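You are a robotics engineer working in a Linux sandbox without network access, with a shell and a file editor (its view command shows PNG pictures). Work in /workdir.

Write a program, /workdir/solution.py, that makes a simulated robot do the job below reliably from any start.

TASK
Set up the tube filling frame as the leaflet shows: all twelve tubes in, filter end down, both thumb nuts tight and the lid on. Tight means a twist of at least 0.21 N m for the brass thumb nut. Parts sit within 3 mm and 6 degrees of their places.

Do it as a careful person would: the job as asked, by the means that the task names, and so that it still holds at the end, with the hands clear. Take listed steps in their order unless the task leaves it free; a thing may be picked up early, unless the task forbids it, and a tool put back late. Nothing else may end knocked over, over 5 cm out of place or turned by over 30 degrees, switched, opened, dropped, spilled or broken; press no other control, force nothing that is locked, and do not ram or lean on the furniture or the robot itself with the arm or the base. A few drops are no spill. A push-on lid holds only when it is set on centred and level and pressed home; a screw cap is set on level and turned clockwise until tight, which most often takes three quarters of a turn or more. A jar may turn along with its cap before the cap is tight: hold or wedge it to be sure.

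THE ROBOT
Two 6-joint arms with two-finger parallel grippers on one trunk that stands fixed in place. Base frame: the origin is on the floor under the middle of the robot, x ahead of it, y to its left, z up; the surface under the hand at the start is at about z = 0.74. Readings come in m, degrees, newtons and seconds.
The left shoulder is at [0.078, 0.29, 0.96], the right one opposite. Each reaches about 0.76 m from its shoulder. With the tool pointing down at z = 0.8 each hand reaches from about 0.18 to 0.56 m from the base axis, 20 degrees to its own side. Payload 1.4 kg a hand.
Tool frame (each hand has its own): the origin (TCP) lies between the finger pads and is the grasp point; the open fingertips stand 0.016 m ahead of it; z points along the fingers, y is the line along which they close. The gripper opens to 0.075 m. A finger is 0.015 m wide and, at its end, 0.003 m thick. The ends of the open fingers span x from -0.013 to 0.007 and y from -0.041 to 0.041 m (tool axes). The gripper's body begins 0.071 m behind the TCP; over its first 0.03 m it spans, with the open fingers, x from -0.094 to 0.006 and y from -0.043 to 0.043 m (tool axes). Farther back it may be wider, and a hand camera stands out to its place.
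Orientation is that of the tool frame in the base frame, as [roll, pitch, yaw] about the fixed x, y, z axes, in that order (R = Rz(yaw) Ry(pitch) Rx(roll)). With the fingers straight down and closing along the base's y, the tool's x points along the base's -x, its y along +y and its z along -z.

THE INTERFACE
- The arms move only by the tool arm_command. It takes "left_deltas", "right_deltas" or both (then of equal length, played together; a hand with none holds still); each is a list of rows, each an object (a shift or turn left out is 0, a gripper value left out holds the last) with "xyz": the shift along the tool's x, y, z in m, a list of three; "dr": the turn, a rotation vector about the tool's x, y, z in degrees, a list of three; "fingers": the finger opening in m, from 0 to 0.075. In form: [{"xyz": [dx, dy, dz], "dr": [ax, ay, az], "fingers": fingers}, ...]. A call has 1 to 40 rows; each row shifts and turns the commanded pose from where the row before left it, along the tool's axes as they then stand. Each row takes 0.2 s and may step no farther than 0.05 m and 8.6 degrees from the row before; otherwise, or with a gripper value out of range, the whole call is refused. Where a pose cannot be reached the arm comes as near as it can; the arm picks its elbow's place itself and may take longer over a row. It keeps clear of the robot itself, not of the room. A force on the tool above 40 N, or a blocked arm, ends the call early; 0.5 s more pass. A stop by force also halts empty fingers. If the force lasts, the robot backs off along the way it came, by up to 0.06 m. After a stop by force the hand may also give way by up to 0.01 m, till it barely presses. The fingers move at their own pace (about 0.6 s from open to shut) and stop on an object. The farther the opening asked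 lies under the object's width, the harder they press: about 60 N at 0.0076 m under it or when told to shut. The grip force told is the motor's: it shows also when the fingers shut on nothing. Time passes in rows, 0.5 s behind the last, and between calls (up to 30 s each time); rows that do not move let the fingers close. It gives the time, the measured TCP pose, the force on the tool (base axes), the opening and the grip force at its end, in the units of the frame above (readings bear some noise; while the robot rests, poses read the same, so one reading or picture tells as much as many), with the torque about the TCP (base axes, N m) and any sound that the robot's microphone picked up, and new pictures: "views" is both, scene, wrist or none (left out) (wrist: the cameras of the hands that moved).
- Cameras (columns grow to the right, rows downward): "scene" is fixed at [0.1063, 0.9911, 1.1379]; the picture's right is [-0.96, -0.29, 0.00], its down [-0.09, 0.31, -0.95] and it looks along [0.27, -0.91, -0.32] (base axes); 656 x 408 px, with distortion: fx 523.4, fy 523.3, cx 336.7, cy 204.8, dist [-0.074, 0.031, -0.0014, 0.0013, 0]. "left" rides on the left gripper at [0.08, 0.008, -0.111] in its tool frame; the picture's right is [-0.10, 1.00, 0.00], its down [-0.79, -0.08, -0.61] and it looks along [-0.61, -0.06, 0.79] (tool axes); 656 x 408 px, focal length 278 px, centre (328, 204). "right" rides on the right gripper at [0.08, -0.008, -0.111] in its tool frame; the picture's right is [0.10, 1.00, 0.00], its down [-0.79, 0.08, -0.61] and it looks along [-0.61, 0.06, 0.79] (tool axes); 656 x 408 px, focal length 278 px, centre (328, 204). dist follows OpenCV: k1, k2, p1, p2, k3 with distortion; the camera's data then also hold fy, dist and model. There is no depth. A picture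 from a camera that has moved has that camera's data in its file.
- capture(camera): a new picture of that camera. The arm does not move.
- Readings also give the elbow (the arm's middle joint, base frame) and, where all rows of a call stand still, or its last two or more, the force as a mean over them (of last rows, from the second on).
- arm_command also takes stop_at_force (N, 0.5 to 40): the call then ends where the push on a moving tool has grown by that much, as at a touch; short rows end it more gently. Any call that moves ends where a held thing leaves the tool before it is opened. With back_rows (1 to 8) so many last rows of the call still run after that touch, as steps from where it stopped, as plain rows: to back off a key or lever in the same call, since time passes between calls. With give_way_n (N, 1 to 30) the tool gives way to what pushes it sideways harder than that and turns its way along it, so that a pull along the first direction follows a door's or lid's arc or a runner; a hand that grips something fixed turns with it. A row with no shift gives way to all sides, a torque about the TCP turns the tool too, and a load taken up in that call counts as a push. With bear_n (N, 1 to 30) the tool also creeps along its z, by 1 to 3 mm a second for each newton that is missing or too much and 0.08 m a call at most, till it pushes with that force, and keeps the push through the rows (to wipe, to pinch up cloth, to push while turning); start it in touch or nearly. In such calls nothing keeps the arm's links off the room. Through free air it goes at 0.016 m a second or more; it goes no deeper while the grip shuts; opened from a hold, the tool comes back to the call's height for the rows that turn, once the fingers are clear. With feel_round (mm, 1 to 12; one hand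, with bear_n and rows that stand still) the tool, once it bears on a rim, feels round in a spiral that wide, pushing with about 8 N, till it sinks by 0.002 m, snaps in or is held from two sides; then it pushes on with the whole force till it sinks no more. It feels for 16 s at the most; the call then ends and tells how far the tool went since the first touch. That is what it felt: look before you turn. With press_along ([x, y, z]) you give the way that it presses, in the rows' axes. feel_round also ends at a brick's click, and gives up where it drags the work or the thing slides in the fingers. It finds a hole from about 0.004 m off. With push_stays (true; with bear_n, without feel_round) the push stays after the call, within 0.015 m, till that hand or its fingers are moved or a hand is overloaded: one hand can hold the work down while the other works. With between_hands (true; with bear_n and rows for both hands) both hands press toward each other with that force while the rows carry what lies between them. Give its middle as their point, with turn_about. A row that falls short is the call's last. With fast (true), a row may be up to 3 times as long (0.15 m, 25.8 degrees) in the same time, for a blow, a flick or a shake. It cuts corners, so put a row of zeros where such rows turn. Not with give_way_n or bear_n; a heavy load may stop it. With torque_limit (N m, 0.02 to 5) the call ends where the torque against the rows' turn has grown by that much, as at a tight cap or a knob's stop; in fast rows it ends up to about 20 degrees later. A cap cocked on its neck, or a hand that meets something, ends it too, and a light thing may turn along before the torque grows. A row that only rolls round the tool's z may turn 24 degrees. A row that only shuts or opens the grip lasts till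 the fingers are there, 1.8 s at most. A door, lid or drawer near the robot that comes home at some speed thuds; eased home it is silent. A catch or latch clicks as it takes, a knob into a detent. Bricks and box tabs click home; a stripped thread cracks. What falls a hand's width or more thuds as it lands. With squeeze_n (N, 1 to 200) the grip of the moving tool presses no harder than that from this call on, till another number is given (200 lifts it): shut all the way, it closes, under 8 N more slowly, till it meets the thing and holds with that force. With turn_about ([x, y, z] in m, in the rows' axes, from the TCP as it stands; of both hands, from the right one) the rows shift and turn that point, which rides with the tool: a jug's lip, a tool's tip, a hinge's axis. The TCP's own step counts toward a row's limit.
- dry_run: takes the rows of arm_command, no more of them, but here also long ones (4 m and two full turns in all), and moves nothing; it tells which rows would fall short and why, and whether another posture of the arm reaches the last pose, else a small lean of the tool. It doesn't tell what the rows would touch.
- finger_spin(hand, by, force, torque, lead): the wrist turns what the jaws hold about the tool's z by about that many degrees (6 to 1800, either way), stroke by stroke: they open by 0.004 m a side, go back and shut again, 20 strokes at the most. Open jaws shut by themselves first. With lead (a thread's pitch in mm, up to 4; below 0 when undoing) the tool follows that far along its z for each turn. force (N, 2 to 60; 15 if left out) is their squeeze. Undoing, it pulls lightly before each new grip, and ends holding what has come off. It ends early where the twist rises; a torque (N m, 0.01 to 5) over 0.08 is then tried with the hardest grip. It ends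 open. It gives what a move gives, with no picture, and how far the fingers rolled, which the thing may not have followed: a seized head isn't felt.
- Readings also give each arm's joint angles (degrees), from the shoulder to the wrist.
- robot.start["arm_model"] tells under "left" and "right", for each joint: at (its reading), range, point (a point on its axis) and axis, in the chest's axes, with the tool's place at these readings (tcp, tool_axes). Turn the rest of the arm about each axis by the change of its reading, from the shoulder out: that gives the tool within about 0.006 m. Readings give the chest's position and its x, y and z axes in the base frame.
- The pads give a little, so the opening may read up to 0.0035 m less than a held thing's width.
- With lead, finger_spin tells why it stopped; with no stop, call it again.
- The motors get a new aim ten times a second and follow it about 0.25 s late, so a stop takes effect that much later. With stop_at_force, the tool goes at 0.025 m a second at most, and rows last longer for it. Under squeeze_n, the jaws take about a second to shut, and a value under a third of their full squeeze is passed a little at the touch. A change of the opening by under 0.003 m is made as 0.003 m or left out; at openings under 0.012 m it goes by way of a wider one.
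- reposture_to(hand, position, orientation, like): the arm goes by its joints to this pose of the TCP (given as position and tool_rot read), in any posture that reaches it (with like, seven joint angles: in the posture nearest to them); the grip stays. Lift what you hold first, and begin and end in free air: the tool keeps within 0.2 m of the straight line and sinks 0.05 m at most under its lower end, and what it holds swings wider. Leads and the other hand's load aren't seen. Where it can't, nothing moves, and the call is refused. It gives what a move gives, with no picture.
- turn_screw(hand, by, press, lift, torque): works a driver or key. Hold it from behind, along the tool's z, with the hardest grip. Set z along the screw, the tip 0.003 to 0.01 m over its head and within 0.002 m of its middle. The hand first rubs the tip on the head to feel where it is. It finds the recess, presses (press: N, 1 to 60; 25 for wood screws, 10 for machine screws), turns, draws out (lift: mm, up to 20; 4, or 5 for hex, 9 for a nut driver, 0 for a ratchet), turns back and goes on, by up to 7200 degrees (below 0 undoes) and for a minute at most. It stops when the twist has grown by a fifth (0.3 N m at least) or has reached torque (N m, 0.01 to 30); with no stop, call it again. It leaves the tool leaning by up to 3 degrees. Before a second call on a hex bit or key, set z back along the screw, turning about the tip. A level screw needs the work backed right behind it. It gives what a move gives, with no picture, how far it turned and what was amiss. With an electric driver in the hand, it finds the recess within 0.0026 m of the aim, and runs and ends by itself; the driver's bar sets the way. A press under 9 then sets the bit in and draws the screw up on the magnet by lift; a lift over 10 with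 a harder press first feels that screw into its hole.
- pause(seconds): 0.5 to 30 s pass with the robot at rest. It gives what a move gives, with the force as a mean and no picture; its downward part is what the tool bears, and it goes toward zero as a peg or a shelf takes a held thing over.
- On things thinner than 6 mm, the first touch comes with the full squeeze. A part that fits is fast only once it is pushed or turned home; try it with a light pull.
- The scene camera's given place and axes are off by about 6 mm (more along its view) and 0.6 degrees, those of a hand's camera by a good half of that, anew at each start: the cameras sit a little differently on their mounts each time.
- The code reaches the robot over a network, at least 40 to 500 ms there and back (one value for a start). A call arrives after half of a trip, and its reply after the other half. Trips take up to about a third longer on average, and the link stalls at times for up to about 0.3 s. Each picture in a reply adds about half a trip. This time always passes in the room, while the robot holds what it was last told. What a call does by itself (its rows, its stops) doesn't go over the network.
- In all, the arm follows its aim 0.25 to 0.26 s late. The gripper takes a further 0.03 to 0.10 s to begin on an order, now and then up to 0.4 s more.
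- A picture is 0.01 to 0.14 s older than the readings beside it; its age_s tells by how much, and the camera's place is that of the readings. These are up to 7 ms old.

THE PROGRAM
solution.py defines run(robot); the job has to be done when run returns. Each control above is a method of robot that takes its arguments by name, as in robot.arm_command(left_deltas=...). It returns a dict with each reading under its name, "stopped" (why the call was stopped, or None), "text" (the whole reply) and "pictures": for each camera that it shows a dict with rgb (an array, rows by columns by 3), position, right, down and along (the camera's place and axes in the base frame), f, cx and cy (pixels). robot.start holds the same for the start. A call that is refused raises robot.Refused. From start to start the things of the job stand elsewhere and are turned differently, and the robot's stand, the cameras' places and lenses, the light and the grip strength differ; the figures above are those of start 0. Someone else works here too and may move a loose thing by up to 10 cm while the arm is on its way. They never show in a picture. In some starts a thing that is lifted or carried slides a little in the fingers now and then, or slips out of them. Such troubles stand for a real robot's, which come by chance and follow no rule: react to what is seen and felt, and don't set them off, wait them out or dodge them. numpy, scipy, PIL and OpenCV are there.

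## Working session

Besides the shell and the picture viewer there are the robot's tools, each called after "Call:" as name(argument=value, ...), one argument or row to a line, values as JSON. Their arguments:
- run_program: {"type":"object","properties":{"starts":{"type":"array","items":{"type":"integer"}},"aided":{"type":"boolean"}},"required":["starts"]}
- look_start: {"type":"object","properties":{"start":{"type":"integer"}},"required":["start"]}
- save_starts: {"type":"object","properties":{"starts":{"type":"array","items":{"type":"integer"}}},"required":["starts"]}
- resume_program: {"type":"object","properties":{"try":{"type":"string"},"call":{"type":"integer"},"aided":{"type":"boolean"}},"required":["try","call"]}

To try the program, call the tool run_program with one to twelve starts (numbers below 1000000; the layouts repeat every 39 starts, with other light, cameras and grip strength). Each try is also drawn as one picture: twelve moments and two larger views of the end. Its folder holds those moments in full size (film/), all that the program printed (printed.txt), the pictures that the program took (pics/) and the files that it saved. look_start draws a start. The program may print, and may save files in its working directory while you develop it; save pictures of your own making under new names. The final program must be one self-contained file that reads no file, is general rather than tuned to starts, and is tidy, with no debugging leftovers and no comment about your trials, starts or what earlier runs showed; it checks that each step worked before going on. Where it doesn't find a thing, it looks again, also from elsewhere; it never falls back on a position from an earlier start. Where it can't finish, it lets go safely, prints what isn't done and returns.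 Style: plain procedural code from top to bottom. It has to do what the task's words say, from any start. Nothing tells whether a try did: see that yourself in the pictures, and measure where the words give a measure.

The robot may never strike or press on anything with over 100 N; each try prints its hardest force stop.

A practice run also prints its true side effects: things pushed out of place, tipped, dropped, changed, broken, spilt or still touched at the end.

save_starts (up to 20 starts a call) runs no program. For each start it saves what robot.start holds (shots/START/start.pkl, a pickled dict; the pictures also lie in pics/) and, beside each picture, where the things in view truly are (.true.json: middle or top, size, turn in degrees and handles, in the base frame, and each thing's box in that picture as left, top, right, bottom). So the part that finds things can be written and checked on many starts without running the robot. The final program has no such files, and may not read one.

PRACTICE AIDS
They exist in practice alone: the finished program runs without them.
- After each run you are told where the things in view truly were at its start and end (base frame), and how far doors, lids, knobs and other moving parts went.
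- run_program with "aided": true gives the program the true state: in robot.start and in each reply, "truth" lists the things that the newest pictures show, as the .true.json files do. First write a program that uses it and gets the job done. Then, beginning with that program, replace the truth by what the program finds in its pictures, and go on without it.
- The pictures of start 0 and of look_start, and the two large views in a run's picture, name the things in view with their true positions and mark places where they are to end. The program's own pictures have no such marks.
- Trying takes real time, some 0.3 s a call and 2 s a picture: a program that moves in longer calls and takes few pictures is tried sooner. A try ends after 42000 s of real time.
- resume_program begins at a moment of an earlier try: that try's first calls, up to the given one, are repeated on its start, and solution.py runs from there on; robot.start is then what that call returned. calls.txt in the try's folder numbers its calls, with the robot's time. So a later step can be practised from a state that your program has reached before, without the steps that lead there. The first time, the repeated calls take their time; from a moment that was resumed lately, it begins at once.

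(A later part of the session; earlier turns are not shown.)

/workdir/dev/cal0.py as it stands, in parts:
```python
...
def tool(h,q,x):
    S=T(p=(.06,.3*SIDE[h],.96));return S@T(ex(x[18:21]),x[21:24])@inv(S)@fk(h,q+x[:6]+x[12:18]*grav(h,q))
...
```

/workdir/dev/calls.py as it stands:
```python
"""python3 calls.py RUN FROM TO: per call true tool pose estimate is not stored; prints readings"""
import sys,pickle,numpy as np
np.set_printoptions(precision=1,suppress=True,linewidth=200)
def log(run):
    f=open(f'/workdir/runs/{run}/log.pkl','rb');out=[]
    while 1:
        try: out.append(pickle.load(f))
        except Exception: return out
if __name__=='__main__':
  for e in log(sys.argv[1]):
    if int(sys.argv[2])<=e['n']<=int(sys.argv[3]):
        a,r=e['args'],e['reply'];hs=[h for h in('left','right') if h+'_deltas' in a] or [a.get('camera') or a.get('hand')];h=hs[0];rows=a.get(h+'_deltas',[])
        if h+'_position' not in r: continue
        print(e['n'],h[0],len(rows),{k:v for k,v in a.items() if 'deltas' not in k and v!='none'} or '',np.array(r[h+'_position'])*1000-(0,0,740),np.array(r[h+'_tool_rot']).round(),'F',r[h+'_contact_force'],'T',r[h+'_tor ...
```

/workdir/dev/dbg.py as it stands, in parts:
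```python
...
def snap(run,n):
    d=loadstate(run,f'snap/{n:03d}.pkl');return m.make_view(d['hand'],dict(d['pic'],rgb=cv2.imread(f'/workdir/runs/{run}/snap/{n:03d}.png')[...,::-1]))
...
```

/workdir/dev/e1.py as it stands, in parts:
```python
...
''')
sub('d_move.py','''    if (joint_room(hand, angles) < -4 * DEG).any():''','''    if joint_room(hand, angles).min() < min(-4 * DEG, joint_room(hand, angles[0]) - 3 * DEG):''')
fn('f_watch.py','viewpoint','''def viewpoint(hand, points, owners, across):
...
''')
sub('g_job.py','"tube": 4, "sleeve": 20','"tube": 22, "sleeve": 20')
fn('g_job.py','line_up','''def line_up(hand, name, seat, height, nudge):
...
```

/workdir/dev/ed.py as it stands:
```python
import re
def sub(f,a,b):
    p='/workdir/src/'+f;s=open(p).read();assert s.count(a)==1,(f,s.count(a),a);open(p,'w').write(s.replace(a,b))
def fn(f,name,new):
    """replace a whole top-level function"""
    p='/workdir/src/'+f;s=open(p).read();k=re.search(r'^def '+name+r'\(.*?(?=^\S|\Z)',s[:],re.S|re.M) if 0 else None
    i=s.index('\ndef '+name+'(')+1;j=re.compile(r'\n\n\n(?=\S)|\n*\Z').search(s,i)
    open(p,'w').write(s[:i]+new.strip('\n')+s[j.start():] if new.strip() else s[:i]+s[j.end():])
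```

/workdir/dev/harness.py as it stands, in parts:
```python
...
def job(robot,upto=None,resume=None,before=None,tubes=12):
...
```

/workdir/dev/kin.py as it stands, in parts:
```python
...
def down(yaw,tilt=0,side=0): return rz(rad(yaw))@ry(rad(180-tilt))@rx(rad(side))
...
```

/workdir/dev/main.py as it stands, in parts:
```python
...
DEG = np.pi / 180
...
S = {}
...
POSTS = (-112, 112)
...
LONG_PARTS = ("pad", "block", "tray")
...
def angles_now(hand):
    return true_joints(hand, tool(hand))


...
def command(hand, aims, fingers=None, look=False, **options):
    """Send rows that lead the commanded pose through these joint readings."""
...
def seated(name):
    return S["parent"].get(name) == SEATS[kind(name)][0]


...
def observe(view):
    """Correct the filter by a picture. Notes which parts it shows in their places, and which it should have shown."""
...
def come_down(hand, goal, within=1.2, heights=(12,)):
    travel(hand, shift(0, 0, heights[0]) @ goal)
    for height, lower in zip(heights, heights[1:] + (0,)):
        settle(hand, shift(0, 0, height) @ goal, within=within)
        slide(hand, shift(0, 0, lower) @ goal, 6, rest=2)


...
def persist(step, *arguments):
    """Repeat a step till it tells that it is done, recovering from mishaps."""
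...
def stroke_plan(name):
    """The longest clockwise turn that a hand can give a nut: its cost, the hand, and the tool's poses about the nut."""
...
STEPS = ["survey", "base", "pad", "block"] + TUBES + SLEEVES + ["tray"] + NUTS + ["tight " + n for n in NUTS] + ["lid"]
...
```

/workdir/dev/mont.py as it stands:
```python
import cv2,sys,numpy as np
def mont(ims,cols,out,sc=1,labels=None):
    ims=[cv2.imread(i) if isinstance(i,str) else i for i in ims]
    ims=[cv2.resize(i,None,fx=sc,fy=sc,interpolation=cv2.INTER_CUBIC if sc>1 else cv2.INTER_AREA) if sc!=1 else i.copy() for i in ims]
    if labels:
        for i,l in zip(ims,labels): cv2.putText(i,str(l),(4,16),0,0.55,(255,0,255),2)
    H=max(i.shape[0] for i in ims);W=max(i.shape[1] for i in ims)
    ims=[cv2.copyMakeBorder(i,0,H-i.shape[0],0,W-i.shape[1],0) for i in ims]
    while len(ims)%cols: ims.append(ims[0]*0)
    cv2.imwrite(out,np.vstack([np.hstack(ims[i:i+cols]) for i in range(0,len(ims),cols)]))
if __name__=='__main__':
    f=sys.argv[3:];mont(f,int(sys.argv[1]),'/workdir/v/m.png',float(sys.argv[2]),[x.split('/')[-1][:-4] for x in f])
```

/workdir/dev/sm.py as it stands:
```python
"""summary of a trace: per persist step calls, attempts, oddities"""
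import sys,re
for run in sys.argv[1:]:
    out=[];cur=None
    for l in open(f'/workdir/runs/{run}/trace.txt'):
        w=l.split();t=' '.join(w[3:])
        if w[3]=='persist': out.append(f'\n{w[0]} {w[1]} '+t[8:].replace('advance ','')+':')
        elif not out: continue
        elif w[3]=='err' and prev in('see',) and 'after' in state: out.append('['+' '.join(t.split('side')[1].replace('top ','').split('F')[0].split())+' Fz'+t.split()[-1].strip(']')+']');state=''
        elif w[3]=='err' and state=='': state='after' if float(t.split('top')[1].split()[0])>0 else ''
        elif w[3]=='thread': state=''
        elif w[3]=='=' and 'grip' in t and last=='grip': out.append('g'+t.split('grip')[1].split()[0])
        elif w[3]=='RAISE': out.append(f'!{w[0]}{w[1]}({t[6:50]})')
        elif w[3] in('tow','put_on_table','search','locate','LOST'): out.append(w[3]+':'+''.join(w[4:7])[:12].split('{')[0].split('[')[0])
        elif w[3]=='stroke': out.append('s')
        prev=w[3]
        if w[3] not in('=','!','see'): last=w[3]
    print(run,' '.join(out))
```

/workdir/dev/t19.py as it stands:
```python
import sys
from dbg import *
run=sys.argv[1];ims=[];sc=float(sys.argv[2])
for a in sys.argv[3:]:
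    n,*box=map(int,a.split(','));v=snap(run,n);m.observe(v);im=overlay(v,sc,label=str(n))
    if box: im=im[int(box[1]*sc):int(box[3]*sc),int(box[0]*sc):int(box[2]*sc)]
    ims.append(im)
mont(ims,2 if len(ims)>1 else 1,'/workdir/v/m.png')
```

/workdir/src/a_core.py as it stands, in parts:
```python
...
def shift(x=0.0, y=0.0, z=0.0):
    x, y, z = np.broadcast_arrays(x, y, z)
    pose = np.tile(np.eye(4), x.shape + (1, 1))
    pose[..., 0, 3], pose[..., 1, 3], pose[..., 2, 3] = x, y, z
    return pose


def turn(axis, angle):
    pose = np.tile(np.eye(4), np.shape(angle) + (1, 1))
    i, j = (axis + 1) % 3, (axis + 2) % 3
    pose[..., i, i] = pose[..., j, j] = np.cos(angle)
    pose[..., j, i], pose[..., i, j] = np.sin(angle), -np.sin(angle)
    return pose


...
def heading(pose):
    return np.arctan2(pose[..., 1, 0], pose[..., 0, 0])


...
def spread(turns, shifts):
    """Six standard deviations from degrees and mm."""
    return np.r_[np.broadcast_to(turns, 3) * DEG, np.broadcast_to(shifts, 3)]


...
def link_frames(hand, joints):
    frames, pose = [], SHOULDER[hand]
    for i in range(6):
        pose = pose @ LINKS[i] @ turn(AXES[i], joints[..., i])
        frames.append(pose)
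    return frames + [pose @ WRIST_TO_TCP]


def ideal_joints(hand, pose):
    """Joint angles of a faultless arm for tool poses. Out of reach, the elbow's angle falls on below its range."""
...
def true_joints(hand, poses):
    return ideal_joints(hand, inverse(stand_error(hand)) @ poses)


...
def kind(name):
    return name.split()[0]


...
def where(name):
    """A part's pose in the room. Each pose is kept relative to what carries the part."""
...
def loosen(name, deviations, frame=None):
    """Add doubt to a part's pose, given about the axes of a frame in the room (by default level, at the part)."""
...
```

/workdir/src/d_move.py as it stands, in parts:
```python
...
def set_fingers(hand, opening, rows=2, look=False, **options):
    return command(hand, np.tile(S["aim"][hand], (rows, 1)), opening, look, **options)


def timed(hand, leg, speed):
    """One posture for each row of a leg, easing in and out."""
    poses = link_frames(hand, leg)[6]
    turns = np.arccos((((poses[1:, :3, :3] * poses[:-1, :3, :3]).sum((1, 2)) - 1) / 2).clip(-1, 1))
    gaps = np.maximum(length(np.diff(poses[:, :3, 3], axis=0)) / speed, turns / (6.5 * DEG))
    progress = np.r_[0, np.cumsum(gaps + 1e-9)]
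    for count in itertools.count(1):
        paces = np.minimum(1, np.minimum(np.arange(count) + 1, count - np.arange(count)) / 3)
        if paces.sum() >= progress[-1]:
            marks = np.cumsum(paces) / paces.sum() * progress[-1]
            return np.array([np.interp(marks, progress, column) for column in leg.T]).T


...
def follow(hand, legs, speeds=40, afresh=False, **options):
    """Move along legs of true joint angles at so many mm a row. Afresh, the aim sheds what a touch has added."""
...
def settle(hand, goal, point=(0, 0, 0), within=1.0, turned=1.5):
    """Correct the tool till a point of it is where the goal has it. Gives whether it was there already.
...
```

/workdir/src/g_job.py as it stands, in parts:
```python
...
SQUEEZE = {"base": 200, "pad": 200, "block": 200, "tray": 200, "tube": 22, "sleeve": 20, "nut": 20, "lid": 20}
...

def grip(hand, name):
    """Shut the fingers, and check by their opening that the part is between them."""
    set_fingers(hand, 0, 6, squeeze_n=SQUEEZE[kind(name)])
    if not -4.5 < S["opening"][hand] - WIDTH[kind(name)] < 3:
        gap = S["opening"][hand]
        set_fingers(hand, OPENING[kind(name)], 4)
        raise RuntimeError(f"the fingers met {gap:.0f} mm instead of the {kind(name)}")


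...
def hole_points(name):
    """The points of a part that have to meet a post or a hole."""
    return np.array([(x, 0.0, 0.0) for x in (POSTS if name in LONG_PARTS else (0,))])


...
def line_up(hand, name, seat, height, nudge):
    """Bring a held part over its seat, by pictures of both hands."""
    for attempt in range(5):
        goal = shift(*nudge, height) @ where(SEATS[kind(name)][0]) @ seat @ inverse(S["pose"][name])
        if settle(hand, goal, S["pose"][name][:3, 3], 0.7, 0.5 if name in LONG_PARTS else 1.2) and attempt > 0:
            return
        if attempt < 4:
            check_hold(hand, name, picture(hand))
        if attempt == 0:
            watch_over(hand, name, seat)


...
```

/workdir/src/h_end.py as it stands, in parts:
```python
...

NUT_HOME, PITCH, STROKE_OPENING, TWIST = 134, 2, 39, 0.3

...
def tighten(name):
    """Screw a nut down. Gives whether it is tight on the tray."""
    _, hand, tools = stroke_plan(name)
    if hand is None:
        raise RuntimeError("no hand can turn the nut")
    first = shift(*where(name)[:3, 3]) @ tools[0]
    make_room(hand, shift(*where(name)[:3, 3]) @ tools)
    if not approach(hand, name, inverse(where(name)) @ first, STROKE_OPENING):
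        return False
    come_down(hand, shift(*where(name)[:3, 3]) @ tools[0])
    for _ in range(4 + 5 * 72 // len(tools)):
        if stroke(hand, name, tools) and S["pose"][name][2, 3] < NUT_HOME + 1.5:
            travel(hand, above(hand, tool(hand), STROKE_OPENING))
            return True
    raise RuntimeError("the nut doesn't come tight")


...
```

Call:
resume_program(
  try="029_start23",
  call=80,
  aided=true,
)

```text
start 23: the program ran to its end; ended at 2105 s after 471 calls; force stops 0; side effects: none; picture: runs/031_start23/film.png
truly, at the start (base frame, m): filling frame base middle [0.364, -0.036, 0.816], turned 172.0 degrees; red rubber pad middle [0.584, 0.262, 0.744], turned 90.0 degrees; white tube block middle [0.456, 0.254, 0.755], turned -96.0 degrees; cork-tipped tube middle [0.325, 0.27, 0.796], turned -89.0 degrees; cork-tipped tube middle [0.326, 0.238, 0.796], turned -89.0 degrees; cork-tipped tube middle [0.327, 0.206, 0.796], turned -89.0 degrees; cork-tipped tube middle [0.327, 0.174, 0.796], turned -89.0 degrees; cork-tipped tube middle [0.328, 0.142, 0.796], turned -89.0 degrees; cork-tipped tube middle [0.328, 0.11, 0.796], turned -89.0 degrees; cork-tipped tube middle [0.289, 0.27, 0.796], turned -89.0 degrees; cork-tipped tube middle [0.29, 0.238, 0.796], turned -89.0 degrees; cork-tipped tube middle [0.291, 0.206, 0.796], turned -89.0 degrees; cork-tipped tube middle [0.291, 0.174, 0.796], turned -89.0 degrees; cork-tipped tube middle [0.292, 0.142, 0.796], turned -89.0 degrees; cork-tipped tube middle [0.292, 0.11, 0.796], turned -89.0 degrees; black sleeve middle [0.365, -0.305, 0.775], turned 100.0 degrees
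truly, at the end (base frame, m): filling frame base middle [0.364, -0.036, 0.816], turned 172.0 degrees; red rubber pad middle [0.364, -0.036, 0.76], turned 172.0 degrees; white tube block middle [0.364, -0.036, 0.779], turned -8.0 degrees; cork-tipped tube middle [0.325, 0.27, 0.796], turned -89.0 degrees; cork-tipped tube middle [0.326, 0.238, 0.796], turned -89.0 degrees; cork-tipped tube middle [0.327, 0.206, 0.796], turned -89.0 degrees; cork-tipped tube middle [0.327, 0.174, 0.796], turned -89.0 degrees; cork-tipped tube middle [0.328, 0.142, 0.796], turned -89.0 degrees; cork-tipped tube middle [0.328, 0.11, 0.796], turned -89.0 degrees; cork-tipped tube middle [0.289, 0.27, 0.796], turned -89.0 degrees; cork-tipped tube middle [0.29, 0.238, 0.796], turned -89.0 degrees; cork-tipped tube middle [0.291, 0.206, 0.796], turned -89.0 degrees; cork-tipped tube middle [0.291, 0.174, 0.796], turned -89.0 degrees; cork-tipped tube middle [0.292, 0.142, 0.796], turned -89.0 degrees; cork-tipped tube middle [0.292, 0.11, 0.796], turned -89.0 degrees; black sleeve middle [0.475, -0.052, 0.829], turned 135.0 degrees
FAILED the nut doesn't come tight
done to ['nut 2'] 551 calls 2105 s 29 cpu 5 retries
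```

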